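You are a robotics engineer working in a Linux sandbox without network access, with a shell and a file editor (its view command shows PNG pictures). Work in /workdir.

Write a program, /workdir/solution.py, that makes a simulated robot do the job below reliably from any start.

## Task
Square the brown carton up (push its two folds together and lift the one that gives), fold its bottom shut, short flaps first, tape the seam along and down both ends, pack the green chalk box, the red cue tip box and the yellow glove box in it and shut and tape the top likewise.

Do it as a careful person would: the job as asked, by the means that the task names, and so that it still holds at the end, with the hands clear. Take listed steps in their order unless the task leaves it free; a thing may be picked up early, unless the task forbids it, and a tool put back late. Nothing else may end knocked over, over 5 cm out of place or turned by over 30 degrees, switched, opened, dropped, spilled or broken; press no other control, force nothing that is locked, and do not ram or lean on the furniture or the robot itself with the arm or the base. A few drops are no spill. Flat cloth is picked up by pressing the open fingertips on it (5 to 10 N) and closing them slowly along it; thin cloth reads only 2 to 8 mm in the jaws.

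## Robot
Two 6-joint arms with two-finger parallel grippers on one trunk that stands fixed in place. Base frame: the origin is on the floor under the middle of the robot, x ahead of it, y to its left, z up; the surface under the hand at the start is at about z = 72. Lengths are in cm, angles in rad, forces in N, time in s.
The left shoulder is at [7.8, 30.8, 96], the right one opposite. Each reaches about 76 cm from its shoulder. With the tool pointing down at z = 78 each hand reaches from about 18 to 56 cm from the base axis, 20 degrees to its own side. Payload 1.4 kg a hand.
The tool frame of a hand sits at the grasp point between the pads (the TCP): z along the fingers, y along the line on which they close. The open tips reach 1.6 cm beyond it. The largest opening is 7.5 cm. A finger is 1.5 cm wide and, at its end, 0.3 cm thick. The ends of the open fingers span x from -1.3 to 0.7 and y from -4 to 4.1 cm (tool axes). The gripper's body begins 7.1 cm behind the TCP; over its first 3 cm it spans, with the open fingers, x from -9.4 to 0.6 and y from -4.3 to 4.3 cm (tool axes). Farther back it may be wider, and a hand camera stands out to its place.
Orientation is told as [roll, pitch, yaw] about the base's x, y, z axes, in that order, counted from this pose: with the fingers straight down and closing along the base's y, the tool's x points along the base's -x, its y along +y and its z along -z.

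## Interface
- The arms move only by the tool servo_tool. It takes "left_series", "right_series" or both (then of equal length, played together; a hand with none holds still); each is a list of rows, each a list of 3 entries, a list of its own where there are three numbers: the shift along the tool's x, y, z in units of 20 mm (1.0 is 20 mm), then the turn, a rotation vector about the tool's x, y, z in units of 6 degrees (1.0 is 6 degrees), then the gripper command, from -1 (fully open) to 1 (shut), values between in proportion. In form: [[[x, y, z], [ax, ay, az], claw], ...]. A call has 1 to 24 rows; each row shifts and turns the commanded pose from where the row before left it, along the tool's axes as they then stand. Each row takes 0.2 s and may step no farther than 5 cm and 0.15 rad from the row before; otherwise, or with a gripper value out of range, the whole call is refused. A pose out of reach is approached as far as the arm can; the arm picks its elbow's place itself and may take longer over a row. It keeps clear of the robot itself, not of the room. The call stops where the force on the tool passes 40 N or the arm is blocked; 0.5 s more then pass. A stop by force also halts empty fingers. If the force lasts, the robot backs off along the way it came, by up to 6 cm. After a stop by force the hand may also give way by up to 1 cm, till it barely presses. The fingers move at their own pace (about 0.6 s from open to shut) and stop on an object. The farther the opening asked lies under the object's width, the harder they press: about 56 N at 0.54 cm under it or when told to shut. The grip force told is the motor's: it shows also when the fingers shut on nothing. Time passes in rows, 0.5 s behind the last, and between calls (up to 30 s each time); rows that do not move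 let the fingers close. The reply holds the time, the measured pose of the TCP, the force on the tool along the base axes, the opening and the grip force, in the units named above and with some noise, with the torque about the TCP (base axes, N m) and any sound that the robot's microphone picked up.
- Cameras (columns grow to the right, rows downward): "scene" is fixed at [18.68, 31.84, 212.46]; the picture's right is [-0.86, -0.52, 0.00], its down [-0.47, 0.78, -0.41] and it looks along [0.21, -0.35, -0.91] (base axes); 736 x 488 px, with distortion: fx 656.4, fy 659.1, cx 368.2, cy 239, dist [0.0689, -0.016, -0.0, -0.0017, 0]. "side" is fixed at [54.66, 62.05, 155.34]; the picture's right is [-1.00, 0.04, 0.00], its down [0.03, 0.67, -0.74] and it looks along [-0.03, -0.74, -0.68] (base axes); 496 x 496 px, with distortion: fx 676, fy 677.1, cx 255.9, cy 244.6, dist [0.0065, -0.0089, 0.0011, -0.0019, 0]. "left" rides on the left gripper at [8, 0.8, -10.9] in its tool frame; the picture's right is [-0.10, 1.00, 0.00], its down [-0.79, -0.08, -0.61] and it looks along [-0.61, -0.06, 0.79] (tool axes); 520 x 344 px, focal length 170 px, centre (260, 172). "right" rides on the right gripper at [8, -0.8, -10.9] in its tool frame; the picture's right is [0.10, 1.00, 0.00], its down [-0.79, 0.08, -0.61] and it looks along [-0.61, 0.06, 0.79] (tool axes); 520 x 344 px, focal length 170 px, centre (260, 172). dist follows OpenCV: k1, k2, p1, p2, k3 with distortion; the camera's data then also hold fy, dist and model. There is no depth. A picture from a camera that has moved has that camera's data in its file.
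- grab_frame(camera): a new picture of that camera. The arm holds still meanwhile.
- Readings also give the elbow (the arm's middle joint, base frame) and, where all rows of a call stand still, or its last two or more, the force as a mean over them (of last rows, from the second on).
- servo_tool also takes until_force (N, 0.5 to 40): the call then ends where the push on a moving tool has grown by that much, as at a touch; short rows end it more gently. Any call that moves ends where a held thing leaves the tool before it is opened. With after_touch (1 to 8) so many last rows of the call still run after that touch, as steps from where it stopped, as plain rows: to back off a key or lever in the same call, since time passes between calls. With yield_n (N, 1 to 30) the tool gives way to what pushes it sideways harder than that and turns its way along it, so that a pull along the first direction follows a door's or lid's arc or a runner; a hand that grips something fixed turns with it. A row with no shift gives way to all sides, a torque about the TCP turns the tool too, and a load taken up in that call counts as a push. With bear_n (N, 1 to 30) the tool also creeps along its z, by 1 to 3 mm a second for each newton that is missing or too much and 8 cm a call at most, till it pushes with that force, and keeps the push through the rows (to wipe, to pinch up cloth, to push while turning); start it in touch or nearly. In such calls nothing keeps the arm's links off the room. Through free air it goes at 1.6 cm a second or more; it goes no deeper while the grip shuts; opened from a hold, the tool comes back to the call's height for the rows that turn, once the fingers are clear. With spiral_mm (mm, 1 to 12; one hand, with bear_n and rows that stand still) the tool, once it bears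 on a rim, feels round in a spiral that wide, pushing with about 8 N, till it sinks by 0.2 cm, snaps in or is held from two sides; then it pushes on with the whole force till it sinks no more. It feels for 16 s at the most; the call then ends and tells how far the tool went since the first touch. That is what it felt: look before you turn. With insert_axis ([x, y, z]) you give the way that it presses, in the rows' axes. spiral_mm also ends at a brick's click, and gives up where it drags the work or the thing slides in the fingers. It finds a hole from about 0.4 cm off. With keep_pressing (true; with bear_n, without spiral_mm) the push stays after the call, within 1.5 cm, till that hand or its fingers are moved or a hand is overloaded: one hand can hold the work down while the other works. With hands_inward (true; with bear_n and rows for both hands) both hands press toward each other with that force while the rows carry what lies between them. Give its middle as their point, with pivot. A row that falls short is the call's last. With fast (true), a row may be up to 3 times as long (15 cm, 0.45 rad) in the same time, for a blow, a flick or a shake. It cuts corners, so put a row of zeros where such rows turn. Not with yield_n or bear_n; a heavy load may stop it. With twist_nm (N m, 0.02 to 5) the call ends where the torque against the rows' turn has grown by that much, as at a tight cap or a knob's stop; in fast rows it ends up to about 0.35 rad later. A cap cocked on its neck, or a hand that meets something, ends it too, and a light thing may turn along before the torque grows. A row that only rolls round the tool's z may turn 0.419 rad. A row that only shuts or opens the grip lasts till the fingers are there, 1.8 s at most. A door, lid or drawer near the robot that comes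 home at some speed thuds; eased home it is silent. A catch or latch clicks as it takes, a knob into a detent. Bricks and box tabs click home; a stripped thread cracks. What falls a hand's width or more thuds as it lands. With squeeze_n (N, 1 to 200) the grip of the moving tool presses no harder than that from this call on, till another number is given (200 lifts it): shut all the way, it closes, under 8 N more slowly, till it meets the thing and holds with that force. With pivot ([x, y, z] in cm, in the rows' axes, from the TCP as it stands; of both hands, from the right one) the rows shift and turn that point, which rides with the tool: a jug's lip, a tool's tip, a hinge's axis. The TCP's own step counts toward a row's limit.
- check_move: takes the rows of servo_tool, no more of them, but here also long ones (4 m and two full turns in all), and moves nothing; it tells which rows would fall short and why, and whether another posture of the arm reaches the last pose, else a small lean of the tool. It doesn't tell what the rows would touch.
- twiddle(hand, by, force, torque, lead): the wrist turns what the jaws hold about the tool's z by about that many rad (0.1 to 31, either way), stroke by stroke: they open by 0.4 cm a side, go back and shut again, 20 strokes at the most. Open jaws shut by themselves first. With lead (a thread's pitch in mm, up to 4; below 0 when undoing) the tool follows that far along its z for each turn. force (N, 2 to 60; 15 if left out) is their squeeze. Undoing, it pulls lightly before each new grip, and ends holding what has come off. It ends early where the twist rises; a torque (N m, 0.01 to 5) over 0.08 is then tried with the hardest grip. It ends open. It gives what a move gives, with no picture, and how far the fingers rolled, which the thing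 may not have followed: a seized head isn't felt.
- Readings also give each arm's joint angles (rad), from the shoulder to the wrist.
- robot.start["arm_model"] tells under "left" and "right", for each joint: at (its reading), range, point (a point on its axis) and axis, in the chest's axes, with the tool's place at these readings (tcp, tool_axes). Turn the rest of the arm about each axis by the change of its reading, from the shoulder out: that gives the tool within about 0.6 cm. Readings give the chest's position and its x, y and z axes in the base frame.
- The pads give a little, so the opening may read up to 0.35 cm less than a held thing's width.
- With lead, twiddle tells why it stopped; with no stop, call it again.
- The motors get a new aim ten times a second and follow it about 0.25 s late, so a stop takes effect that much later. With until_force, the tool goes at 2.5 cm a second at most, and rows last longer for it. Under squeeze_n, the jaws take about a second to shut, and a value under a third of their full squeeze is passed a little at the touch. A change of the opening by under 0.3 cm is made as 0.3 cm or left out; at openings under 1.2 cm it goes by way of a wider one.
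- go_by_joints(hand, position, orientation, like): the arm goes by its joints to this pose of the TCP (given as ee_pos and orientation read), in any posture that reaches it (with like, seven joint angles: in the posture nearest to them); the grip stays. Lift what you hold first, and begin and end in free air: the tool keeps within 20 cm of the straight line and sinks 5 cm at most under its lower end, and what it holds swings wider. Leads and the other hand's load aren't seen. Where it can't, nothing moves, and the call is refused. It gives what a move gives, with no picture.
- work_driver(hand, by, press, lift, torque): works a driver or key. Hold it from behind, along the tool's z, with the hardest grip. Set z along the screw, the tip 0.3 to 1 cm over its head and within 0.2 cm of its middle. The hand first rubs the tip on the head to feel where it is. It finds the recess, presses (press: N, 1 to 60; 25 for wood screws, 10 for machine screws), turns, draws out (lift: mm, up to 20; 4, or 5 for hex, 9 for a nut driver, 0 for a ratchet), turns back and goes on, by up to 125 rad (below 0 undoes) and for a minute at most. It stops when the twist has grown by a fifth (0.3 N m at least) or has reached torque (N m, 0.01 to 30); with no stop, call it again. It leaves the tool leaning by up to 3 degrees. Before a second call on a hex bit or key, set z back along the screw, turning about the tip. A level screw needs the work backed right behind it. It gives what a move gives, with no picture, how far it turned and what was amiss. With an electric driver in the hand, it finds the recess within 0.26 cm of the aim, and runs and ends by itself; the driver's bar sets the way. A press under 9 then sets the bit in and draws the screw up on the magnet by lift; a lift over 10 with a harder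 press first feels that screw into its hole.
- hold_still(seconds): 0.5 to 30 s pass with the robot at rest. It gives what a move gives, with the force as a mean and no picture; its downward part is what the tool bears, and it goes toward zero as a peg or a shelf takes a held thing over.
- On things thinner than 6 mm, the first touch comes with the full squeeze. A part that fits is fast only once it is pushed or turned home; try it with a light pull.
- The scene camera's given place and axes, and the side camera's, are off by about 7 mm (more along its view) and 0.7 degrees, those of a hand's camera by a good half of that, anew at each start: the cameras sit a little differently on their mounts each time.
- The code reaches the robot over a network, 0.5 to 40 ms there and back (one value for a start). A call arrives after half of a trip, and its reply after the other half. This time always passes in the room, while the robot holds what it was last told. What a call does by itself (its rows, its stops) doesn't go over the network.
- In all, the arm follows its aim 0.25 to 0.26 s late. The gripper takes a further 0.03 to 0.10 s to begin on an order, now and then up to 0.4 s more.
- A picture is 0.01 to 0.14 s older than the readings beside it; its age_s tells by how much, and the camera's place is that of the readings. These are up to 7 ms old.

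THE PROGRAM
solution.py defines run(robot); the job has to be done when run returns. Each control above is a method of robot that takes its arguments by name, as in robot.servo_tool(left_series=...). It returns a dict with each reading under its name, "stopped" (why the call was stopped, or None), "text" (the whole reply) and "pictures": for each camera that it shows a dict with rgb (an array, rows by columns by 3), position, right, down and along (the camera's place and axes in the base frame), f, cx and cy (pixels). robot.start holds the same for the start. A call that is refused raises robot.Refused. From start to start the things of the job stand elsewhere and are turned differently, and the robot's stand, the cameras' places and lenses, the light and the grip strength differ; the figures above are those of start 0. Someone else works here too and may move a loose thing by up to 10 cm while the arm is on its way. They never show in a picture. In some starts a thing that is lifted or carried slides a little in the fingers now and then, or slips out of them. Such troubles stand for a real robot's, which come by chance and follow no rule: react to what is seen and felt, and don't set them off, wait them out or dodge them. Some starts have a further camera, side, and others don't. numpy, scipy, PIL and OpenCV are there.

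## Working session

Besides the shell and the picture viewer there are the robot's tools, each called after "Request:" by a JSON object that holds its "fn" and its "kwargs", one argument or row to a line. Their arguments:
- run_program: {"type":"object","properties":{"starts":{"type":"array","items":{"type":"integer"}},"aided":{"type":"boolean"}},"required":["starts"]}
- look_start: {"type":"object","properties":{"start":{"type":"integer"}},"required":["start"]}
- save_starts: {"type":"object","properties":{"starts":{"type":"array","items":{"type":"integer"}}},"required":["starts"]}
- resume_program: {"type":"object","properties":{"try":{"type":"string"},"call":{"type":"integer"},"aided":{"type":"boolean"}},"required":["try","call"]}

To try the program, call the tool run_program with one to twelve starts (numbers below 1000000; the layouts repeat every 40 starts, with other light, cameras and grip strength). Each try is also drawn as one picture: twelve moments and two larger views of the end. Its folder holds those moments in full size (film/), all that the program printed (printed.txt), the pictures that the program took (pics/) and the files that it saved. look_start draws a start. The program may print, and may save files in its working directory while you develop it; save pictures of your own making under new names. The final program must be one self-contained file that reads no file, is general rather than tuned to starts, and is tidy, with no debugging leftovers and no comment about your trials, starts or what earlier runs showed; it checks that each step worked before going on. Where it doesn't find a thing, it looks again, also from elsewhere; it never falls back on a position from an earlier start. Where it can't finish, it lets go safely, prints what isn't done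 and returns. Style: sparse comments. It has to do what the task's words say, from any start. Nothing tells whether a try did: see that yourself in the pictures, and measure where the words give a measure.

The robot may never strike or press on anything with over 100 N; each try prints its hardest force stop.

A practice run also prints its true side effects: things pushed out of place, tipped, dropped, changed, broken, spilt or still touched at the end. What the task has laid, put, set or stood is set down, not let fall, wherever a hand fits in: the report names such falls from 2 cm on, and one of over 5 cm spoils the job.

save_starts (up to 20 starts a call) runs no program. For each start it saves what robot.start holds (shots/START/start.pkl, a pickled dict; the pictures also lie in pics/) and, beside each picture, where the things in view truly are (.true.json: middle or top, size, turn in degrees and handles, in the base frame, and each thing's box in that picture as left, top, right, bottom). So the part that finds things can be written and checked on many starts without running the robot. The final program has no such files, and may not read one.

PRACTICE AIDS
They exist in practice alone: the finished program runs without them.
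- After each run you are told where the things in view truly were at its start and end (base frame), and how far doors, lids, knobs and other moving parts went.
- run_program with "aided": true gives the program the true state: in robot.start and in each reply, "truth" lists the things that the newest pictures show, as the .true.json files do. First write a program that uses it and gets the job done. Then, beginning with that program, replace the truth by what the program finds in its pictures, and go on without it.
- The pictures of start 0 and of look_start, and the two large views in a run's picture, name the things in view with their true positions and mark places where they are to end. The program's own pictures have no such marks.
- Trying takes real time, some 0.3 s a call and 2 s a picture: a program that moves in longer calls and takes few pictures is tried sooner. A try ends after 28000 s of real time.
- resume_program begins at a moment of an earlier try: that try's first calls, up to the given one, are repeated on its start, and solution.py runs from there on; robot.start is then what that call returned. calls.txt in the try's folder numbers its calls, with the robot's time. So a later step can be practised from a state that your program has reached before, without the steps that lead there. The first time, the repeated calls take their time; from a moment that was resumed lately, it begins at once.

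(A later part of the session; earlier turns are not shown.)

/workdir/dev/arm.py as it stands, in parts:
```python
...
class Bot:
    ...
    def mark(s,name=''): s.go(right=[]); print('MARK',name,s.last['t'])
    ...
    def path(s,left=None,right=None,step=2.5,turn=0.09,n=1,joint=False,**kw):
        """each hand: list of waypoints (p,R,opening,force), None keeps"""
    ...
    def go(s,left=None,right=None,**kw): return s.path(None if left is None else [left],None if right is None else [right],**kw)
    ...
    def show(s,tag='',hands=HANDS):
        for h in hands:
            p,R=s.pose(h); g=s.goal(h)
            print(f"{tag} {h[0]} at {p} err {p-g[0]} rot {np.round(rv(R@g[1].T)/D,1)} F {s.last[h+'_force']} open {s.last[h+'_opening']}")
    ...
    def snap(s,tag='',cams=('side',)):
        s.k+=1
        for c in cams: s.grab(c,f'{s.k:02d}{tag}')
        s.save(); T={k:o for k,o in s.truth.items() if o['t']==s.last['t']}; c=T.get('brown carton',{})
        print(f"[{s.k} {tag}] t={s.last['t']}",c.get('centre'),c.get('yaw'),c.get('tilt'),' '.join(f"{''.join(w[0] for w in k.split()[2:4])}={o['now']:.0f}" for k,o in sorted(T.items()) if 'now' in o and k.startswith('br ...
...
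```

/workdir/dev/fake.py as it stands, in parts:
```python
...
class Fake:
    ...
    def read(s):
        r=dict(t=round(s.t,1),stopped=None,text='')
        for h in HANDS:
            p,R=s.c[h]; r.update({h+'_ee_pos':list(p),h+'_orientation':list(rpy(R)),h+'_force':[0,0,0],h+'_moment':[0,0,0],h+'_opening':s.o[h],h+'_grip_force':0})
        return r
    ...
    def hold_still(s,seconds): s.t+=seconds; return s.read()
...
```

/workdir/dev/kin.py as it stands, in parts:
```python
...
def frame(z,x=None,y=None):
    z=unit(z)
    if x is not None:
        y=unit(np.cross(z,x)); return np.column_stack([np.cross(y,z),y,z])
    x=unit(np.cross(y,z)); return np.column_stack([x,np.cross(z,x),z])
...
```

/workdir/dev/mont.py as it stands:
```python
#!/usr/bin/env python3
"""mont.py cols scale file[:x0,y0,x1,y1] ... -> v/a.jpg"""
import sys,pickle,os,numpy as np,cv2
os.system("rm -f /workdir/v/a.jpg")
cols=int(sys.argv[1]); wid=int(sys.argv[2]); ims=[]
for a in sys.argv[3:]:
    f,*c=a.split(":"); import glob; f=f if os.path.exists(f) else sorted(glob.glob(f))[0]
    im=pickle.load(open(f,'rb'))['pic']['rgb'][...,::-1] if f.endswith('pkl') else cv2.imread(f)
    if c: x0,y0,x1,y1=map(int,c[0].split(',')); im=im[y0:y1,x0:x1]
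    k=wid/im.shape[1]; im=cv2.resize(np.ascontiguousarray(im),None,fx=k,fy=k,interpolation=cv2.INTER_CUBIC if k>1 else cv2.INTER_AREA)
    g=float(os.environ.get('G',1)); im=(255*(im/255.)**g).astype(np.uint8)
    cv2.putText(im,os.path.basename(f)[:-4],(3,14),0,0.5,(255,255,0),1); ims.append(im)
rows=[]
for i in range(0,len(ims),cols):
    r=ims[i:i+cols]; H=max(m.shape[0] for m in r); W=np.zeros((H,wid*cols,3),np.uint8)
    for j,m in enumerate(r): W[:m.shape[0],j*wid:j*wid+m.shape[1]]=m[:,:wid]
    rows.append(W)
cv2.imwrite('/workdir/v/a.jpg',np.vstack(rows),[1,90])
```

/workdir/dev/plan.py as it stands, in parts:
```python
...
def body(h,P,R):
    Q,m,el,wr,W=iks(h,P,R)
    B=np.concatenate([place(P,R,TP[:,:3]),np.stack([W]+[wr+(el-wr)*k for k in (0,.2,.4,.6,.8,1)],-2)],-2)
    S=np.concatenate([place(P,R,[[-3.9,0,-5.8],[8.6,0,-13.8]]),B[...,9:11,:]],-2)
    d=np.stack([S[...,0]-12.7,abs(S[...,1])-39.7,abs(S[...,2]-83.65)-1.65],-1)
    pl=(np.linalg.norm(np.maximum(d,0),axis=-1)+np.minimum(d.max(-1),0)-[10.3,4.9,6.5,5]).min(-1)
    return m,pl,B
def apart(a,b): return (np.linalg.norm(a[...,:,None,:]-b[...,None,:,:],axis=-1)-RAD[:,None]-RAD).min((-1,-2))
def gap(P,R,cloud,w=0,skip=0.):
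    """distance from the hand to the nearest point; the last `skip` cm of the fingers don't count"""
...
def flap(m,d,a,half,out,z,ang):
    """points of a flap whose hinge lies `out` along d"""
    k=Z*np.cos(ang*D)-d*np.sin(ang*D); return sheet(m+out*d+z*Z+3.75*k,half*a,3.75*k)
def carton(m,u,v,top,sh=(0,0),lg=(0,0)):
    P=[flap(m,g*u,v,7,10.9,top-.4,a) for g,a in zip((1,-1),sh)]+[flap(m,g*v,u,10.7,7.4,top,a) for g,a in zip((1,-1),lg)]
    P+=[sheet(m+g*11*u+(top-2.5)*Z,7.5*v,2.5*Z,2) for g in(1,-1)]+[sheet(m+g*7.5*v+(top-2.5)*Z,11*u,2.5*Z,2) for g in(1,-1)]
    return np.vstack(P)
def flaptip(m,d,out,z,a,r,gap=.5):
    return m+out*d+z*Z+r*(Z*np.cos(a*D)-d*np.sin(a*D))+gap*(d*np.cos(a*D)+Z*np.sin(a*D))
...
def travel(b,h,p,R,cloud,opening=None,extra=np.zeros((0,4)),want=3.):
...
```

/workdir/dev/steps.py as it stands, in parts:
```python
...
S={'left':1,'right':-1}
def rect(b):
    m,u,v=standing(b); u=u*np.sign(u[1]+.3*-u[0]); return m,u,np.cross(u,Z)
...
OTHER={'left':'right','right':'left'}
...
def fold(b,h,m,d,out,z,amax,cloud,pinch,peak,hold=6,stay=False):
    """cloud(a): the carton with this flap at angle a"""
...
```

View /workdir/v/a.jpg

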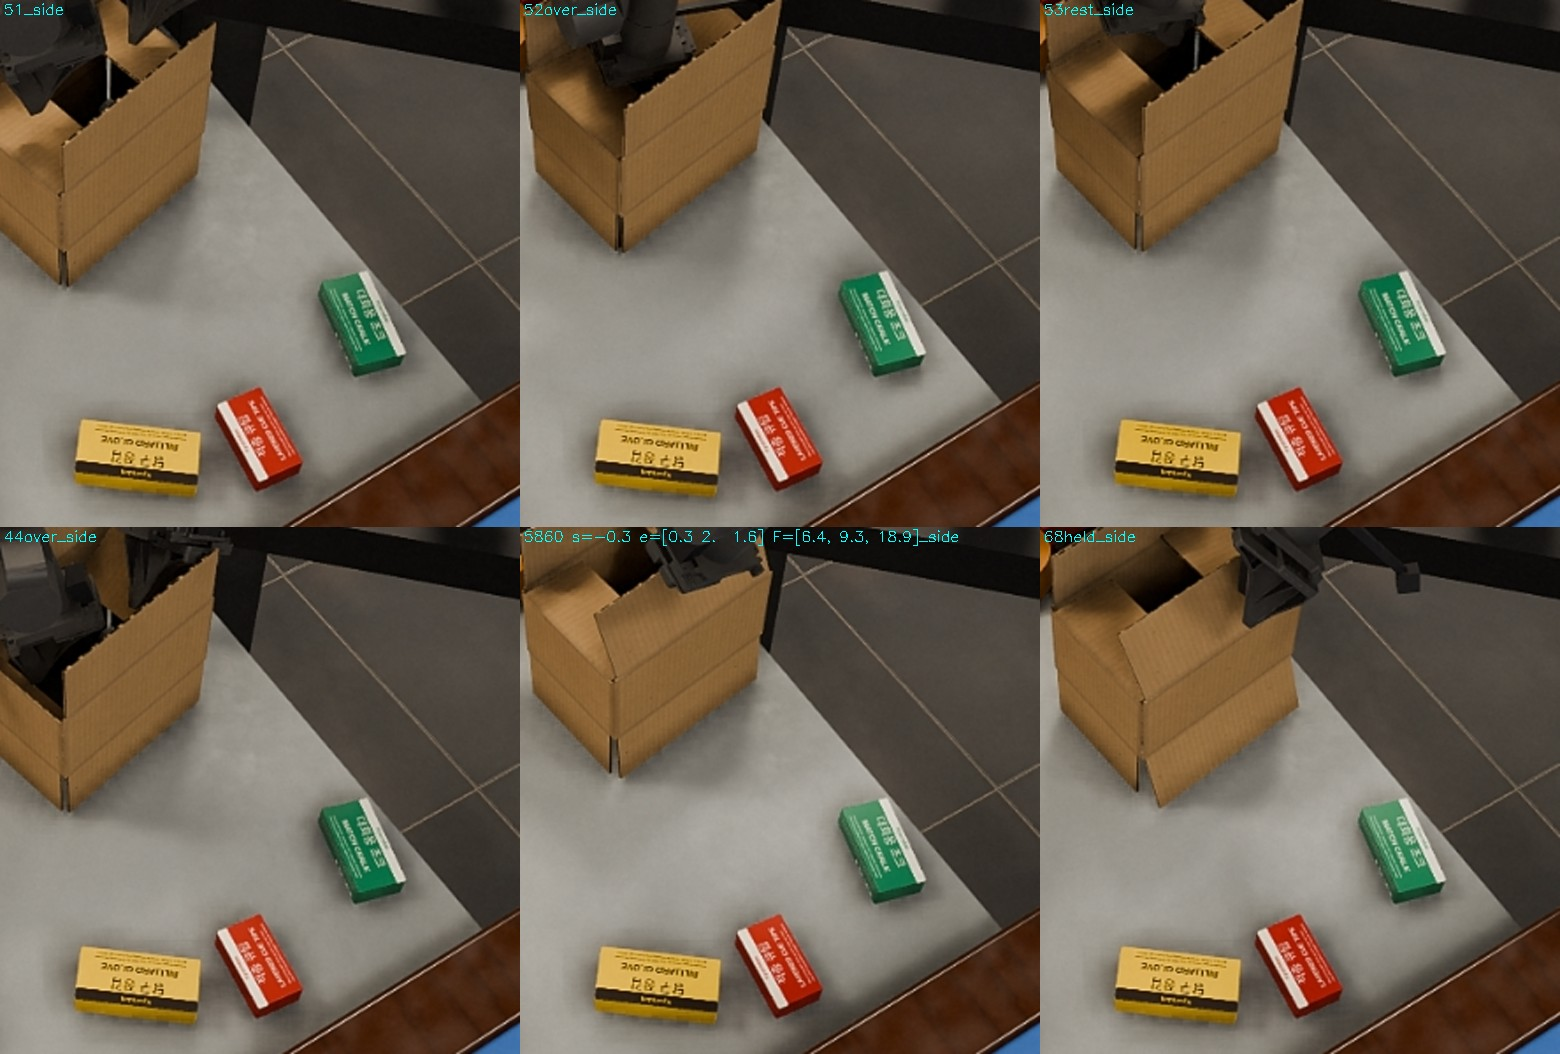

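```bash
cd /workdir
cat >> dev/steps.py <<'E'

def score(h,P,R,clouds,ws,keep=60):
    """P: candidates x stages x 3"""
    R=np.broadcast_to(R if R.ndim==4 else R[:,None],P.shape+(3,))
    m,pl,B=body(h,P,R); s=np.minimum(m*10,pl).min(1); i=np.argsort(-s)[:600]; i=i[s[i]>min(0,s.max()-1)]
    g=np.min([gap(P[i,k],R[i,k],c,w) for k,(c,w) in enumerate(zip(clouds,ws))],0)
    t=np.minimum(np.minimum(s[i],3*g),3); j=np.argsort(-t)[:keep]
    return i[j],t[j],B[i[j]],np.c_[m.min(1)[i],pl.min(1)[i],g][j]
def endpose(m,d,z,R,off,a=None,w=6.,gap=.2,out=11.1):
    """inner finger pushes the flap at angle a; a=None: pinch"""
    y=R[...,1]*np.sign(R[...,1]@d)[...,None]; side=np.cross(d,Z)*A(off)[...,None]; T=R@[-.1,0,1.6]
    if a is None: return m+d*(out+.2)+Z*(z+4.5)+side-T
    if a<=90: return flaptip(m,d,out,z,a,np.interp(a,[0,90],[6,4.6]),gap+.4)+side+y*(w/2+.3*np.cos(a*D))-T
    return m+d*(out+.4+gap)+Z*(z-3.5)+side-y*w/2+Z*y[...,2:]*w-T
def shortflaps(b,m,u,top,first='left',hold=6):
    z=top-.4; v=np.cross(u,Z); best={}; C={}
    for h,g in S.items():
        d=g*u; s=np.cross(d,Z)
        K=[(rm(d*t*D)@rm(-s*l*D)@frame(-Z,y=k*rz(p*D)@d),o,l+abs(p)+3*abs(o)) for t in range(-30,31,10) for l in (0,8,16) for k in (1,-1) for p in (-15,0,15) for o in (-3,-1.5,0,1.5,3)]
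        R,off,cost=C[h]=[A(x) for x in zip(*K)]
        P=np.stack([endpose(m,d,z,R,off)-6*R[:,:,2],endpose(m,d,z,R,off,0,gap=2),endpose(m,d,z,R,off,45,gap=1),endpose(m,d,z,R,off,90,gap=.5),endpose(m,d,z,R,off,150,2.6)],1)
        longs=np.vstack([flap(m,k*v,u,11,7.4,top,0) for k in (1,-1)])
        i,t,B,info=score(h,P,R,[longs]*5,[4,6,6,6,6],keep=400); t=t-.02*cost[i]; j=np.argsort(-t)[:60]; best[h]=(i[j],t[j],B[j],info[j])
    L,Rr=best['left'],best['right']
    dd=np.min([apart(L[2][:,None,i],Rr[2][None,:,j]) for i,j in ((3,0),(4,0),(4,3),(4,4),(0,3),(0,4),(3,4))],0)
    s=np.minimum(dd,3)+L[1][:,None]+Rr[1][None]; i,j=np.unravel_index(s.argmax(),s.shape)
    pick={'left':L[0][i],'right':Rr[0][j]}; RR={h:C[h][0][pick[h]] for h in S}; off={h:C[h][1][pick[h]] for h in S}
    print('shorts',L[3][i],Rr[3][j],'apart %.1f'%dd[i,j],off,*[RR[h][:,2] for h in S])
    def at(h,a=None,w=6.,gap=.2,F=0,up=0):
        d=S[h]*u; nn=0*Z if a is None else d*np.cos(a*D)+Z*np.sin(a*D)
        return [endpose(m,d,z,RR[h],off[h],a,w,gap)+up*Z,RR[h],w,-F*nn]
    def push(h):
        o=OTHER[h]; b.go(**{h:at(h,0,gap=1)},step=1.2)
        for As in ((0,10,20,30),(45,60,75,90)):
            F=lambda a:5*np.interp(a,[0,15,60,90],[0,1,.8,.7])
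            b.path(**{h:[at(h,a,F=F(a)) for a in As],o:[[None,None,None,S[h]*u*F(a)*np.cos(a*D)] for a in As]},step=.6); b.snap(f'{As[-1]}')
        b.go(**{h:at(h,125,5.6,gap=.7,F=2)},step=.6); b.go(**{h:at(h,150,2.6,gap=0)},n=6); b.snap('clamp'); b.show(hands=[h])
    h,o=first,OTHER[first]; cloud=carton(m,u,v,top); p=at(o,w=4)
    travel(b,o,p[0]-6*p[1][:,2],p[1],cloud,4); travel(b,h,*at(h,0,gap=3)[:2],cloud,6)
    b.go(**{o:p},step=1.2); b.go(**{o:[None,None,0]},n=6,squeeze_n=30); b.snap('set')
    push(h)
    b.go(**{o:[None,None,4]},n=4,squeeze_n=200); b.go(**{o:[p[0]-5*p[1][:,2]]}); q=at(o,0,gap=3); b.go(**{o:[q[0]-4*q[1][:,2],None,6]}); b.go(**{o:q})
    push(o); b.last.update(b.r.hold_still(seconds=hold))
    b.go(**{k:at(k,125,5.6,gap=.7) for k in S},n=4); b.path(**{k:[at(k,90),at(k,90,up=4)] for k in S},step=1); b.snap('rest')
E
grep -n "^72 " runs/045_start2/calls.txt
cat > solution.py <<'E'
import sys,os,time
sys.path.insert(0,'/workdir/dev')
from steps import *
def run(robot):
    b=Bot(robot); b.snap()
    m,u,v=rect(b); top=17.7; print(m,u,v)
    shortflaps(b,m,u,top)
    b.mark('shorts')
    for k in ('left','right'): assert b.truth[f'brown carton {k} bottom flap']['now']>84
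    m,u,v=rect(b)
    fold(b,'left',m,v,7.4,top,90,lambda a:carton(m,u,v,top,(90,90),(a,0)),False,7)
    b.mark('one')
    assert b.truth[f'brown carton front bottom flap']['now']>28
    m,u,v=rect(b)
    fold(b,'right',m,-v,7.4,top,90,lambda a:carton(m,u,v,top,(90,90),(35,a)),False,7)
    b.mark('two')
E
T=$(grep "^72 " runs/045_start2/calls.txt | cut -d' ' -f2); time python3 -O dev/fake.py $T
```

```text
72:72 114.0 s grab_frame
[38.55 -7.6  72.  ] [-0.85  0.53  0.  ] [ 0.53  0.85 -0.  ]
shorts [0.44 7.1  1.33] [ 0.24 25.86  0.62] apart 10.9 {'left': np.float64(3.0), 'right': np.float64(-1.5)} [ 0.15 -0.29 -0.95] [ 0.14  0.49 -0.86]
travel right room 2.6 (ends 4.8 2.3)
travel left room 4.8 (ends 20.4 5.7)
UNREACHABLE right [ 54.   -17.72 100.09] [ 0.16  0.92  0.4   1.56  1.09 -1.08] -0.026751123189739268
MARK shorts 160.2
fold left 2.6 [ 0.28 20.76  0.78] [0.52 8.8  1.1 ] 11.138856341640063 [ 0.   -0.5  -0.87] [ 0.31  0.81 -0.5 ]
travel right room 2.2 (ends 1.9 4.3)
travel left room 2.6 (ends 2.3 3.1)
MARK one 191.0
fold right 2.7 [ 0.58 17.85  0.8 ] [ 0.49 22.78  1.06] 10.947888187772449 [ 0.24  0.24 -0.94] [-0.18 -0.85 -0.5 ]
travel left room 4.2 (ends 4.3 4.4)
travel right room 3.2 (ends 4.3 2.9)
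MARK two 217.2
dry run ok
real	0m5.197s
user	0m3.401s
sys	0m0.914s
```

Request:
{"fn": "resume_program", "kwargs": {
  "try": "045_start2",
  "call": 72,
  "aided": true
}}

```text
start 2: the program crashed; ended at 166 s after 32 calls; force stops 0; side effects: parcel is still touched; parcel left bottom is still touched; picture: runs/050_start2/film.png
truly, at the start (base frame, cm): brown carton middle [49.1, -1.1, 72.2], turned -135.0 degrees; green chalk box middle [50.1, 25.5, 73.4], turned 30.0 degrees; brown carton inside top [46.0, 2.1, 79.8], turned -135.0 degrees; red cue tip box middle [65.9, 17.1, 73.5], turned -142.0 degrees; yellow glove box middle [70.9, 5.9, 73.7], turned -83.0 degrees; brown carton back bottom flap middle [32.3, -5.4, 73.1], turned to 0.0 degrees (shut 90.0, open 0.0); brown carton left bottom flap middle [45.6, 7.4, 72.8], turned to 0.0 degrees (shut 90.0, open 0.0); brown carton right bottom flap middle [30.1, -8.1, 72.4], turned to -0.0 degrees (shut 90.0, open 0.0); brown carton front bottom flap middle [42.9, 5.2, 72.2], turned to 0.0 degrees (shut 90.0, open 0.0); brown carton back wall middle [38.5, -11.7, 73.1], turned to 178.0 degrees (shut 90.0, open 0.0); red tape gun middle [19.7, -24.6, 74.9], turned -45.0 degrees; brown carton left wall middle [51.6, 1.4, 72.8], turned to 2.0 degrees (shut 90.0, open 0.0); brown carton back top flap middle [44.8, -17.9, 73.1], turned to 0.0 degrees (shut 90.0, open 0.0); brown carton front top flap middle [55.4, -7.3, 72.2], turned to 0.0 degrees (shut 90.0, open 0.0); brown carton left top flap middle [57.6, -4.6, 72.8], turned to 0.0 degrees (shut 90.0, open 0.0)
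truly, at the end (base frame, cm): brown carton middle [32.7, -1.8, 87.9], turned -145.0 degrees; green chalk box middle [50.1, 25.5, 73.4], turned 30.0 degrees; brown carton inside top [37.7, -8.9, 89.6], turned -145.0 degrees; red cue tip box middle [65.9, 17.1, 73.5], turned -142.0 degrees; yellow glove box middle [70.9, 5.9, 73.7], turned -83.0 degrees; brown carton front bottom flap middle [34.3, -4.2, 96.3], turned to 0.5 degrees (shut 90.0, open 0.0); brown carton left bottom flap middle [42.7, -5.0, 94.0], turned to 1.4 degrees (shut 90.0, open 0.0); brown carton left wall middle [41.2, -2.8, 85.9], turned to 50.6 degrees (shut 90.0, open 0.0); brown carton front top flap middle [31.0, 0.6, 79.5], turned to -0.0 degrees (shut 90.0, open 0.0); brown carton back bottom flap middle [33.1, -18.8, 92.4], turned to 0.8 degrees (shut 90.0, open 0.0); brown carton left top flap middle [39.6, -0.5, 77.9], turned to 0.0 degrees (shut 90.0, open 0.0); brown carton back wall middle [31.5, -16.5, 84.0], turned to 129.4 degrees (shut 90.0, open 0.0); brown carton right wall middle [22.9, -15.5, 86.0], turned to 50.6 degrees (shut 90.0, open 0.0); brown carton right bottom flap middle [24.6, -17.8, 94.0], turned to 1.3 degrees (shut 90.0, open 0.0); brown carton back top flap middle [29.8, -14.2, 75.6], turned to 0.1 degrees (shut 90.0, open 0.0); brown carton right top flap middle [21.3, -13.3, 78.0], turned to -0.0 degrees (shut 90.0, open 0.0)
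truly, parts that move: brown carton back bottom flap turns from 90 (shut) to 0 (open) degrees: 0 at the start, -0.4 to 0.8 on the way, 0.8 at the end; brown carton left bottom flap turns from 90 (shut) to 0 (open) degrees: 0 at the start, 0 to 7.8 on the way, 1.4 at the end; brown carton right bottom flap turns from 90 (shut) to 0 (open) degrees: -0 at the start, -0.1 to 4.6 on the way, 1.3 at the end; brown carton front bottom flap turns from 90 (shut) to 0 (open) degrees: 0 at the start, -3.7 to 1.2 on the way, 0.5 at the end; brown carton back wall turns from 90 (shut) to 0 (open) degrees: 178 at the start, 87.7 to 178 on the way, 129.4 at the end; brown carton left wall turns from 90 (shut) to 0 (open) degrees: 2 at the start, 2 to 92.3 on the way, 50.6 at the end; brown carton back top flap turns from 90 (shut) to 0 (open) degrees: 0 at the start, 0 to 2.3 on the way, 0.1 at the end; brown carton front top flap turns from 90 (shut) to 0 (open) degrees: 0 at the start, -1.3 to 1.2 on the way, -0 at the end
state /workdir/state/114.0_34.5_27.13_-4.14.pkl 0.0
[24 ] t=114.0 [43.0, -1.3, 84.6] 148.0 90 bb=0 bt=0 bw=93 fb=1 ft=1 lb=0 lt=0 lw=87 rb=-0 rt=-0 rw=87
[38.55 -7.6  72.  ] [-0.85  0.53  0.  ] [ 0.53  0.85 -0.  ]
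shorts [0.44 7.1  1.33] [ 0.24 25.86  0.62] apart 10.9 {'left': np.float64(3.0), 'right': np.float64(-1.5)} [ 0.15 -0.29 -0.95] [ 0.14  0.49 -0.86]
travel right room 2.6 (ends 4.8 2.3)
travel left room 4.8 (ends 20.4 5.7)
[25 set] t=129.3 [40.0, -2.7, 84.6] 162.0 90 bb=0 bt=0 bw=88 fb=1 ft=1 lb=0 lt=0 lw=92 rb=-0 rt=-0 rw=92
[26 30] t=132.7 [41.5, -4.1, 84.6] 168.0 90 bb=0 bt=0 bw=96 fb=1 ft=0 lb=4 lt=0 lw=84 rb=3 rt=-0 rw=84
[27 90] t=135.6 [42.2, -6.0, 84.6] 176.0 90 bb=0 bt=1 bw=105 fb=1 ft=-1 lb=5 lt=0 lw=75 rb=5 rt=-0 rw=75
[28 clamp] t=139.4 [42.0, -6.4, 84.6] 179.0 90 bb=0 bt=2 bw=106 fb=1 ft=-1 lb=5 lt=0 lw=74 rb=1 rt=-0 rw=74
 l at [30.79  1.25 86.27] err [-0.51  0.28 -0.67] rot [ 0.8  1.9 -0.5] F [5.4, -4.0, -0.4] open 2.64
UNREACHABLE right [ 54.   -17.72 100.09] [ 0.16  0.92  0.4   1.56  1.09 -1.08] -0.026751123189739268
[29 30] t=147.5 [40.1, -6.2, 84.6] -175.0 90 bb=-0 bt=1 bw=134 fb=-4 ft=-0 lb=8 lt=0 lw=46 rb=2 rt=-0 rw=46
[30 90] t=150.6 [39.1, -2.9, 84.6] -158.0 90 bb=-0 bt=0 bw=148 fb=-1 ft=0 lb=3 lt=0 lw=32 rb=1 rt=-0 rw=32
[31 clamp] t=154.5 [37.9, -2.4, 85.1] -154.0 93 bb=-0 bt=0 bw=137 fb=-0 ft=-0 lb=2 lt=0 lw=43 rb=1 rt=-0 rw=43
 r at [ 47.56 -13.12  87.34] err [-0.03 -0.16  0.2 ] rot [-0.5 -0.  -0.2] F [-8.0, -1.7, -0.7] open 2.56
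[32 rest] t=164.8 [32.9, -1.8, 87.9] -145.0 109 bb=1 bt=0 bw=130 fb=0 ft=-0 lb=1 lt=0 lw=50 rb=1 rt=-0 rw=50
MARK shorts 165.6
Traceback (most recent call last):
  File "solution.py", line 9, in run
    for k in ('left','right'): assert b.truth[f'brown carton {k} bottom flap']['now']>84
                                      ^^^^^^^^^^^^^^^^^^^^^^^^^^^^^^^^^^^^^^^^^^^^^^^^^^
AssertionError
```

```bash
cd /workdir; ls runs/050_start2/film; python3 dev/mont.py 3 520 'runs/050_start2/24*.pkl:150,0,496,330' 'runs/050_start2/25*.pkl:150,0,496,330' 'runs/050_start2/26*.pkl:150,0,496,330'
```

```text
00_114s.png
01_124s.png
02_124s.png
03_130s.png
04_138s.png
05_138s.png
06_145s.png
07_145s.png
08_155s.png
09_165s.png
10_165s.png
11_166s.png
```

View /workdir/v/a.jpg

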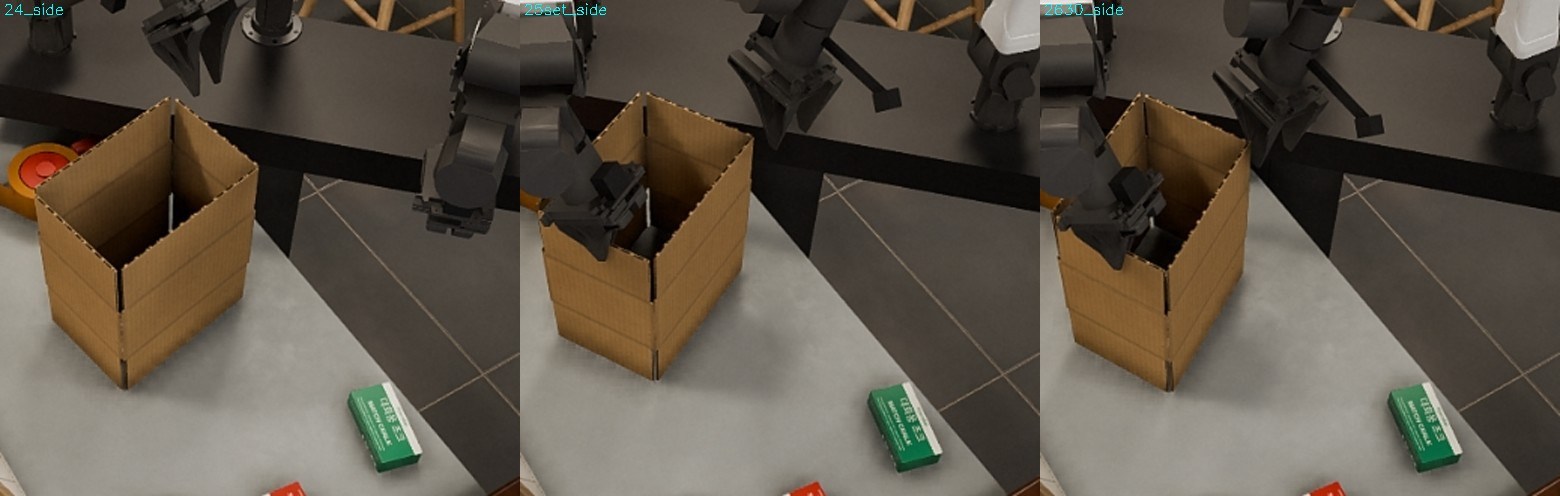

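```bash
cd /workdir; python3 - <<'E'
import re
s=open('dev/steps.py').read()
s=s.replace("""K=[(rm(d*t*D)@rm(-s*l*D)@frame(-Z,y=k*rz(p*D)@d),o,l+abs(p)+3*abs(o)) for t in range(-30,31,10) for l in (0,8,16) for k in (1,-1) for p in (-15,0,15) for o in (-3,-1.5,0,1.5,3)]
        R,off,cost=C[h]=[A(x) for x in zip(*K)]
        P=np.stack([endpose(m,d,z,R,off)-6*R[:,:,2],""","""K=[(rm(-s*l*D)@rm(d*t*D)@frame(-Z,y=k*d),o,l+12*abs(o),rm(d*t*D)@frame(-Z,y=k*d)) for t in range(-40,41,5) for l in (0,8,16) for k in (1,-1) for o in (-3,-2,-1,0,1,2,3)]
        R,off,cost,Rp=C[h]=[A(x) for x in zip(*K)]
        P=np.stack([endpose(m,d,z,Rp,0*off)-5*Rp[:,:,2],""")
s=s.replace("i,t,B,info=score(h,P,R,[longs]*5","i,t,B,info=score(h,P,np.stack([Rp if h!=first else R]+[R]*4,1),[longs]*5")
s=s.replace("""        return [endpose(m,d,z,RR[h],off[h],a,w,gap)+up*Z,RR[h],w,-F*nn]""","""        R=C[h][3][pick[h]] if a is None else RR[h]
        return [endpose(m,d,z,R,0 if a is None else off[h],a,w,gap)+up*Z,R,w,-F*nn]""")
s=s.replace("b.go(**{o:[q[0]-4*q[1][:,2],None,6]})","b.go(**{o:[q[0]-3*q[1][:,2],q[1],6]})")
s=s.replace("travel(b,o,p[0]-6*p[1][:,2]","travel(b,o,p[0]-5*p[1][:,2]")
s=s.replace("""b.snap(f'{As[-1]}')
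""","""b.snap(f'{As[-1]}')
            assert abs(b.truth['brown carton back wall']['now']-90)<12
""")
open('dev/steps.py','w').write(s)
E
python3 -O dev/fake.py 114.0
```

```text
[38.55 -7.6  72.  ] [-0.85  0.53  0.  ] [ 0.53  0.85 -0.  ]
shorts [0.54 6.77 1.17] [ 0.26 24.63  0.75] apart 14.4 {'left': np.int64(1), 'right': np.int64(-1)} [ 0.04 -0.43 -0.9 ] [ 0.11  0.61 -0.79]
travel right room 1.2 (ends 4.8 0.9)
travel left room 4.7 (ends 20.4 5.7)
MARK shorts 160.4
fold left 2.6 [ 0.28 20.76  0.78] [0.52 8.8  1.1 ] 11.138856341640063 [ 0.   -0.5  -0.87] [ 0.31  0.81 -0.5 ]
travel right room 0.6 (ends 0.3 4.3)
travel left room 2.4 (ends 2.1 3.1)
MARK one 190.6
fold right 2.7 [ 0.58 17.85  0.8 ] [ 0.49 22.78  1.06] 10.947888187772449 [ 0.24  0.24 -0.94] [-0.18 -0.85 -0.5 ]
travel left room 4.2 (ends 4.3 4.4)
travel right room 3.2 (ends 4.3 2.9)
MARK two 216.8
dry run ok
```

Request:
{"fn": "resume_program", "kwargs": {
  "try": "045_start2",
  "call": 72,
  "aided": true
}}

```text
start 2: the program ran to its end; ended at 230 s after 76 calls; force stops 0; side effects: none; picture: runs/051_start2/film.png
truly, at the start (base frame, cm): brown carton middle [49.1, -1.1, 72.2], turned -135.0 degrees; green chalk box middle [50.1, 25.5, 73.4], turned 30.0 degrees; brown carton inside top [46.0, 2.1, 79.8], turned -135.0 degrees; red cue tip box middle [65.9, 17.1, 73.5], turned -142.0 degrees; yellow glove box middle [70.9, 5.9, 73.7], turned -83.0 degrees; brown carton back bottom flap middle [32.3, -5.4, 73.1], turned to 0.0 degrees (shut 90.0, open 0.0); brown carton left bottom flap middle [45.6, 7.4, 72.8], turned to 0.0 degrees (shut 90.0, open 0.0); brown carton right bottom flap middle [30.1, -8.1, 72.4], turned to -0.0 degrees (shut 90.0, open 0.0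); brown carton front bottom flap middle [42.9, 5.2, 72.2], turned to 0.0 degrees (shut 90.0, open 0.0); brown carton back wall middle [38.5, -11.7, 73.1], turned to 178.0 degrees (shut 90.0, open 0.0); red tape gun middle [19.7, -24.6, 74.9], turned -45.0 degrees; brown carton left wall middle [51.6, 1.4, 72.8], turned to 2.0 degrees (shut 90.0, open 0.0); brown carton back top flap middle [44.8, -17.9, 73.1], turned to 0.0 degrees (shut 90.0, open 0.0); brown carton front top flap middle [55.4, -7.3, 72.2], turned to 0.0 degrees (shut 90.0, open 0.0); brown carton left top flap middle [57.6, -4.6, 72.8], turned to 0.0 degrees (shut 90.0, open 0.0)
truly, at the end (base frame, cm): brown carton middle [43.0, -0.8, 84.6], turned 151.0 degrees; green chalk box middle [50.1, 25.5, 73.4], turned 30.0 degrees; red cue tip box middle [65.9, 17.1, 73.5], turned -142.0 degrees; yellow glove box middle [70.9, 5.9, 73.7], turned -83.0 degrees; brown carton back bottom flap middle [36.4, -11.3, 92.0], turned to 52.4 degrees (shut 90.0, open 0.0); brown carton front bottom flap middle [41.5, -3.5, 92.0], turned to 52.5 degrees (shut 90.0, open 0.0); brown carton back wall middle [35.0, -14.0, 84.6], turned to 92.4 degrees (shut 90.0, open 0.0); brown carton right bottom flap middle [32.5, -3.9, 89.1], turned to 94.0 degrees (shut 90.0, open 0.0); brown carton front top flap middle [42.9, -0.9, 75.8], turned to 1.2 degrees (shut 90.0, open 0.0); brown carton left bottom flap middle [45.5, -10.9, 89.3], turned to 90.4 degrees (shut 90.0, open 0.0); brown carton left wall middle [48.7, -12.9, 84.6], turned to 87.6 degrees (shut 90.0, open 0.0); brown carton right wall middle [29.2, -2.0, 84.6], turned to 87.6 degrees (shut 90.0, open 0.0); brown carton left top flap middle [48.7, -12.9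, 76.2], turned to 0.0 degrees (shut 90.0, open 0.0); brown carton back top flap middle [35.0, -13.9, 75.8], turned to 0.9 degrees (shut 90.0, open 0.0); brown carton right top flap middle [29.2, -1.9, 76.2], turned to -0.0 degrees (shut 90.0, open 0.0); red tape gun middle [19.7, -24.6, 74.9], turned -45.0 degrees
truly, parts that move: brown carton back bottom flap turns from 90 (shut) to 0 (open) degrees: 0 at the start, -1.5 to 90.4 on the way, 52.4 at the end; brown carton left bottom flap turns from 90 (shut) to 0 (open) degrees: 0 at the start, -0.4 to 150.7 on the way, 90.4 at the end; brown carton right bottom flap turns from 90 (shut) to 0 (open) degrees: -0 at the start, -0.1 to 155 on the way, 94 at the end; brown carton front bottom flap turns from 90 (shut) to 0 (open) degrees: 0 at the start, -6 to 90.5 on the way, 52.5 at the end; brown carton back wall turns from 90 (shut) to 0 (open) degrees: 178 at the start, 92.1 to 178 on the way, 92.4 at the end; brown carton left wall turns from 90 (shut) to 0 (open) degrees: 2 at the start, 2 to 87.9 on the way, 87.6 at the end; brown carton back top flap turns from 90 (shut) to 0 (open) degrees: 0 at the start, -1.5 to 0.9 on the way, 0.9 at the end; brown carton front top flap turns from 90 (shut) to 0 (open) degrees: 0 at the start, 0 to 3.7 on the way, 1.2 at the end
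0.3] F [-9.1, -0.8, 0.1] open 2.64
[33 rest] t=166.0 [42.7, -1.1, 84.6] 151.0 90 bb=-1 bt=0 bw=93 fb=-1 ft=1 lb=97 lt=0 lw=87 rb=98 rt=-0 rw=87
MARK shorts 166.7
fold left 2.8 [ 0.3  20.76  0.82] [0.52 9.14 1.11] 11.16640826346575 [ 0.   -0.5  -0.87] [ 0.31  0.81 -0.5 ]
travel right room 0.9 (ends 0.6 4.3)
travel left room 2.5 (ends 2.2 3.1)
[34 set] t=178.9 [42.7, -1.1, 84.6] 151.0 90 bb=-1 bt=0 bw=93 fb=-1 ft=1 lb=97 lt=0 lw=87 rb=98 rt=-0 rw=87
[35 10 s=0.1 e=[ 0.3  0.2 -0.8] F=[14.2, -0.4, 4.9]] t=181.4 [42.7, -1.1, 84.7] 151.0 90 bb=-1 bt=0 bw=93 fb=8 ft=1 lb=97 lt=0 lw=87 rb=97 rt=-0 rw=87
[36 20 s=0.1 e=[ 0.3  0.5 -0.5] F=[9.7, 4.1, 5.4]] t=182.4 [42.7, -1.1, 84.7] 151.0 90 bb=-1 bt=0 bw=93 fb=14 ft=1 lb=97 lt=0 lw=87 rb=97 rt=-0 rw=87
[37 30 s=0.1 e=[ 0.5  0.8 -0.3] F=[9.9, 3.2, 7.2]] t=183.4 [42.7, -1.1, 84.6] 151.0 90 bb=-1 bt=1 bw=93 fb=22 ft=1 lb=97 lt=0 lw=87 rb=97 rt=-0 rw=87
[38 60 s=0.1 e=[ 0.3  0.7 -0.2] F=[8.9, 0.7, 7.8]] t=185.7 [42.7, -1.1, 84.6] 151.0 90 bb=-1 bt=1 bw=93 fb=62 ft=1 lb=97 lt=0 lw=87 rb=97 rt=-0 rw=87
[39 90 s=0.1 e=[0.7 0.9 0.2] F=[8.7, -1.3, 10.2]] t=188.0 [42.7, -1.1, 84.6] 151.0 90 bb=-1 bt=1 bw=93 fb=90 ft=1 lb=97 lt=0 lw=87 rb=97 rt=-0 rw=87
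[40 rest] t=198.9 [42.8, -1.1, 84.6] 151.0 90 bb=-1 bt=1 bw=93 fb=52 lb=96 lt=0 lw=87 rb=97 rt=-0 rw=87
MARK one 199.6
fold right 2.8 [ 0.58 18.22  0.85] [ 0.49 22.99  1.08] 10.928502642296564 [ 0.24  0.24 -0.94] [-0.18 -0.85 -0.5 ]
travel left room 3.6 (ends 4.3 4.4)
travel right room 3.2 (ends 4.3 2.9)
[41 set] t=209.7 [42.8, -1.1, 84.6] 151.0 90 bb=-1 bt=1 bw=93 fb=52 ft=1 lb=96 lt=0 lw=87 rb=97 rt=-0 rw=87
[42 10 s=0.3 e=[ 0.   0.2 -0.2] F=[-7.4, -6.3, -1.9]] t=212.2 [43.0, -0.9, 84.6] 151.0 90 bb=9 bt=1 bw=92 fb=52 ft=0 lb=91 lt=0 lw=88 rb=94 rt=-0 rw=88
[43 20 s=0.3 e=[-0.3 -0.  -0.1] F=[-7.6, -8.3, 1.1]] t=213.2 [43.0, -0.8, 84.6] 151.0 90 bb=16 bt=1 bw=92 fb=52 ft=1 lb=90 lt=0 lw=88 rb=94 rt=-0 rw=88
[44 30 s=0.3 e=[-0.2  0.1  0. ] F=[-6.6, -7.1, 2.8]] t=214.2 [43.0, -0.8, 84.6] 151.0 90 bb=27 bt=1 bw=92 fb=52 ft=1 lb=90 lt=0 lw=88 rb=94 rt=-0 rw=88
[45 60 s=0.1 e=[-0.3  0.3  0.1] F=[-2.3, -2.3, 7.6]] t=216.5 [43.0, -0.8, 84.6] 151.0 90 bb=59 bt=1 bw=92 fb=52 ft=1 lb=90 lt=0 lw=88 rb=94 rt=-0 rw=88
[46 90 s=0.1 e=[-0.6  0.1  0. ] F=[-0.6, -1.7, 8.6]] t=218.8 [43.0, -0.8, 84.6] 151.0 90 bb=90 bt=1 bw=92 fb=52 ft=1 lb=90 lt=0 lw=88 rb=94 rt=-0 rw=88
[47 rest] t=229.7 [43.0, -0.8, 84.6] 151.0 90 bb=52 bt=1 bw=92 fb=52 ft=1 lb=90 lt=0 lw=88 rb=94 rt=-0 rw=88
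MARK two 230.4
```

```bash
cd /workdir
tail -1 runs/051_start2/calls.txt; cat runs/022_start2/solution.py runs/024_start2/solution.py; cat runs/024_start2/printed.txt | cut -c1-220; cat runs/026_start2/solution.py
```

```text
148 230.4 s servo_tool
import sys,os,time
sys.path.insert(0,'/workdir/dev')
from arm import *
def run(robot):
    b=Bot(robot); b.snap(); g,G=gunpose(b); roll=g+G@[3,.9,0]; roll[2]=77.4
    def at(p,yaw): R=rz(yaw*D)@DOWN; return [tip(A(p,float),R),R]
    b.goq(right=at(roll+3*Z,75)+[6.]); b.show('above',['right']); b.snap(cams=('side','right'))
    b.go(right=at(roll+.3*Z,75),step=.6); b.go(right=at(roll,75)+[None,-8*Z],step=.5); b.show('press',['right']); print(b.low('right'))
    for k in (1,2,3,4):
        b.go(right=at(roll+A([5,-18,0])*k/4,75-45*k/4),step=1); b.show(k,['right']); b.snap(); gunsay(b)
    b.go(right=[b.pose('right')[0]+4*Z,b.pose('right')[1],None,0*Z]); b.snap(cams=('side','right')); gunsay(b); b.mark()
import sys,os,time
sys.path.insert(0,'/workdir/dev')
from arm import *
def run(robot):
    b=Bot(robot); b.snap(); g,G=gunpose(b)
    hold=b.hold=(A([-5.3,-1.7,-0.9]),np.diag([1.,-1,-1]))
    p=g+G@hold[0]; R=G@hold[1]
    b.goq(right=[p+9*Z,R,4.5]); b.go(right=[p+1.0*Z],step=1.5); b.go(right=[p],step=.5)
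    b.go(right=[None,None,0],n=6); b.load['right']=(5.,A([6.,-1.5,-.8]))
    b.go(right=[p+6*Z],step=1); b.show('lift',['right'])
    b.go(right=[p+[10,0,28]]); b.show('lift',['right']); log=[]
    def rec(tag):
        b.show(tag,['right']); log.append((b.qread('right'),b.qc['right'].copy(),b.lean['right'].copy())); print(np.round((b.qread('right')+b.off['right']-b.qd['right'])/D,1),b.lean['right'])
    rec('a')
    for az,al,z in [(135,45,90),(135,90,92),(110,20,95),(150,60,88),(120,130,90),(100,80,86),(135,10,94),(135,45,86)]:
        u=A([np.cos(az*D),np.sin(az*D),0]); w=gunhand(hold,[47,-20,z],u,al); b.goq(right=w); rec(f'{az} {al}'); b.snap(); guninhand(b)
    pickle.dump(log,open('log.pkl','wb')); b.mark()
state /workdir/state/15.8_38.83_26.91_-42.9.pkl 0.010000000000001563
[8 ] t=15.8 [49.1, -1.1, 72.2] -135.0 0 bb=0 bt=0 bw=178 fb=0 lb=0 lw=2 rb=-0 rw=2
lift r at [ 23.6  -35.29  80.17] err [ 0.32 -0.    0.17] rot [-0.4 -0.7  0.3] F [0.1, -1.1, -7.6] open 2.16
lift r at [ 33.73 -35.23 102.19] err [0.45 0.06 0.19] rot [-0.3 -1.5 -0.1] F [-4.4, -1.7, -7.9] open 2.16
a r at [ 33.73 -35.23 102.19] err [0.45 0.06 0.19] rot [-0.3 -1.5 -0.1] F [-4.4, -1.7, -7.9] open 2.16
[ 0.3 -0.3 -0.  -1.2  0.3  0.4] [ 1.  1. -1.  1.  1.  1.]
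135 45 r at [ 39.89 -11.07 106.58] err [0.23 0.18 0.46] rot [-0.8 -0.3 -0.1] F [5.1, 2.1, -3.1] open 2.16
[ 0.4  0.  -1.4  1.7  0.5 -0.9] [ 1. -1.  1. -1. -1.  1.]
[9 ] t=32.6 [49.1, -1.1, 72.2] -135.0 0 bb=0 bt=0 bw=178 fb=0 ft=0 lb=0 lt=0 lw=2 rb=-0 rw=2
   gun t 32.6 centre in tool [ 5.71 -1.38 -0.76] handle [-3.62  0.29 -0.6 ] tilt 89 yaw -47.0 grip 59.3 open 2.16 M [0.11, 0.25, -0.04]
135 90 r at [ 50.23 -21.97 111.93] err [ 0.15 -0.31  0.48] rot [-1.2 -2.2 -1.5] F [-7.0, 0.8, -7.2] open 2.16
[ 0.1 -0.8  0.4 -0.8  1.5 -1.6] [-1.  1. -1.  1. -1.  1.]
[10 ] t=34.9 [49.1, -1.1, 72.2] -135.0 0 bb=0 bt=0 bw=178 fb=0 ft=0 lb=0 lt=0 lw=2 rb=-0
   gun t 34.9 centre in tool [ 5.89 -1.47 -0.78] handle [-3.48  0.05 -0.63] tilt 90 yaw -59.0 grip 59.7 open 2.16 M [0.06, -0.09, -0.04]
110 20 r at [ 42.11  -2.78 105.17] err [0.03 0.78 0.37] rot [ 1.3 -0.   1.6] F [1.2, 0.2, 0.0] open 2.16
[ 0.2  0.2 -0.9  0.2 -1.4  0.9] [ 1.  1.  1. -1.  1. -1.]
[11 ] t=38.5 [49.1, -1.1, 72.2] -135.0 0 bb=0 bt=0 bw=178 fb=0 ft=0 lb=0 lt=0 lw=2 rb=-0 rw=2
   gun t 38.5 centre in tool [ 5.25 -1.22 -0.73] handle [-4.04  0.67 -0.68] tilt 90 yaw -69.0 grip 59.3 open 2.16 M [0.26, 0.17, 0.02]
150 60 r at [ 42.22 -15.74 107.57] err [ 0.62 -0.01  1.06] rot [-0.5 -2.5 -1.1] F [5.8, 2.1, -3.9] open 2.16
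[ 0.5 -0.1 -1.2 -0.2  1.6 -1.2] [-1. -1.  1.  1. -1.  1.]
[12 ] t=41.4 [49.1, -1.1, 72.2] -135.0 0 bb=0 bt=0 bw=178 fb=0 ft=0 lb=0 lt=0 lw=2 rb=-0 rw=2
   gun t 41.4 centre in tool [ 5.76 -1.3  -0.64] handle [-3.6   0.19 -0.59] tilt 90 yaw -31.0 grip 59.4 open 2.16 M [0.15, 0.02, -0.07]
120 130 r at [ 55.2  -32.57 102.89] err [-0.2  -0.02  0.14] rot [-1.2 -0.6 -0.4] F [-6.6, 3.5, -3.0] open 2.16
[ 0.  -0.9  0.7  0.2  0.4 -1.3] [-1.  1. -1. -1.  1.  1.]
[13 ] t=45.0 [49.1, -1.1, 72.2] -135.0 0 bb=0 bt=0 bw=178 fb=0 ft=0 lb=0 lt=0 lw=2 rw=2
   gun t 45.0 centre in tool [ 5.93 -1.85 -0.79] handle [-3.5  -0.35 -0.59] tilt 89 yaw 121.0 grip 58.8 open 2.16 M [-0.07, -0.05, 0.03]
100 80 r at [ 48.28 -18.96 107.14] err [0.3  0.79 1.41] rot [ 1.5 -2.1  1.4] F [7.4, 0.8, -3.7] open 2.16
[ 0.5  0.2 -1.2 -1.3 -0.9  0.8] [ 1. -1.  1.  1.  1. -1.]
[14 ] t=47.7 [49.1, -1.1, 72.2] -135.0 0 bb=0 bt=0 bw=178 fb=0 ft=0 lb=0 lt=0 lw=2 rw=2
   gun t 47.7 centre in tool [ 5.92 -1.56 -0.9 ] handle [-3.37  0.3  -0.59] tilt 91 yaw -74.0 grip 59.2 open 2.16 M [0.25, -0.12, 0.05]
135 10 r at [ 34.77  -5.85 101.23] err [0.19 0.31 0.55] rot [ 0.8 -0.2  0.1] F [0.5, -0.9, 0.8] open 2.16
[ 0.1 -0.2 -1.   0.4 -0.   0.4] [ 1.  1.  1. -1. -1. -1.]
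[15 ] t=51.7 [49.1, -1.1, 72.2] -135.0 0 bb=0 bt=0 bw=178 fb=0 ft=0 lb=0 lt=0 lw=2 rb=-0 rw=2
   gun t 51.7 centre in tool [ 5.45 -1.18 -0.59] handle [-3.92  0.65 -0.5 ] tilt 90 yaw -45.0 grip 59.4 open 2.16 M [0.2, 0.39, -0.07]
135 45 r at [ 39.81 -11.42 102.82] err [ 0.15 -0.18  0.7 ] rot [-0.5 -2.7 -1.1] F [-1.5, 0.6, -9.6] open 2.16
[ 0.5 -0.1  0.3 -1.9  1.5 -1.7] [-1. -1. -1.  1. -1.  1.]
[16 ] t=53.7 [49.1, -1.1, 72.2] -135.0 0 bb=0 bt=0 bw=178 fb=0 ft=0 lb=0 lt=0 lw=2 rb=-0 rw=2
   gun t 53.7 centre in tool [ 5.68 -1.03 -0.62] handle [-3.71  0.58 -0.56] tilt 90 yaw -46.0 grip 59.0 open 2.16 M [0.26, 0.01, -0.04]
MARK  54.5
import sys,os,time
sys.path.insert(0,'/workdir/dev')
from arm import *
def run(robot):
    b=Bot(robot); b.load['right']=(4.6,A([6.5,-1.4,0])); hold=b.hold
    e=A([-.707,-.707,0]); t=np.cross(Z,e); c=A([49.1,-1.1,74.5]); u=-t; P=c+8.5*e+8*t
    R=frame(-Z+.5*e+.5*t,x=e+t); L=tip(c-6*e-3*t-1.3*Z,R)
    b.goq(left=[L+6*Z,R,0]); b.go(left=[L+.5*Z],step=1); b.go(left=[L,None,None,-10*Z],step=.5); b.show('hold',['left'])
    def gun(at,al,F=(0,0,0),**kw): b.go(right=gunforce(gunhand(hold,at,u,al),at,F),**kw)
    cams=('side','scene','left')
    gun(P+2*Z,65,step=1.5); gunshow(b,'above'); b.snap(cams=cams); guninhand(b)
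    gun(P,65,step=.5); gunshow(b,'touch')
    gun(P,65,-4*Z,step=.5); gunshow(b,'press');  b.snap(); guninhand(b)
    for k in (2,4,8,12):
        gun(P+u*k,65,-4*Z,step=.7); gunshow(b,k); b.snap(cams=cams if k in(4,12) else ('side',))
    b.mark()
```

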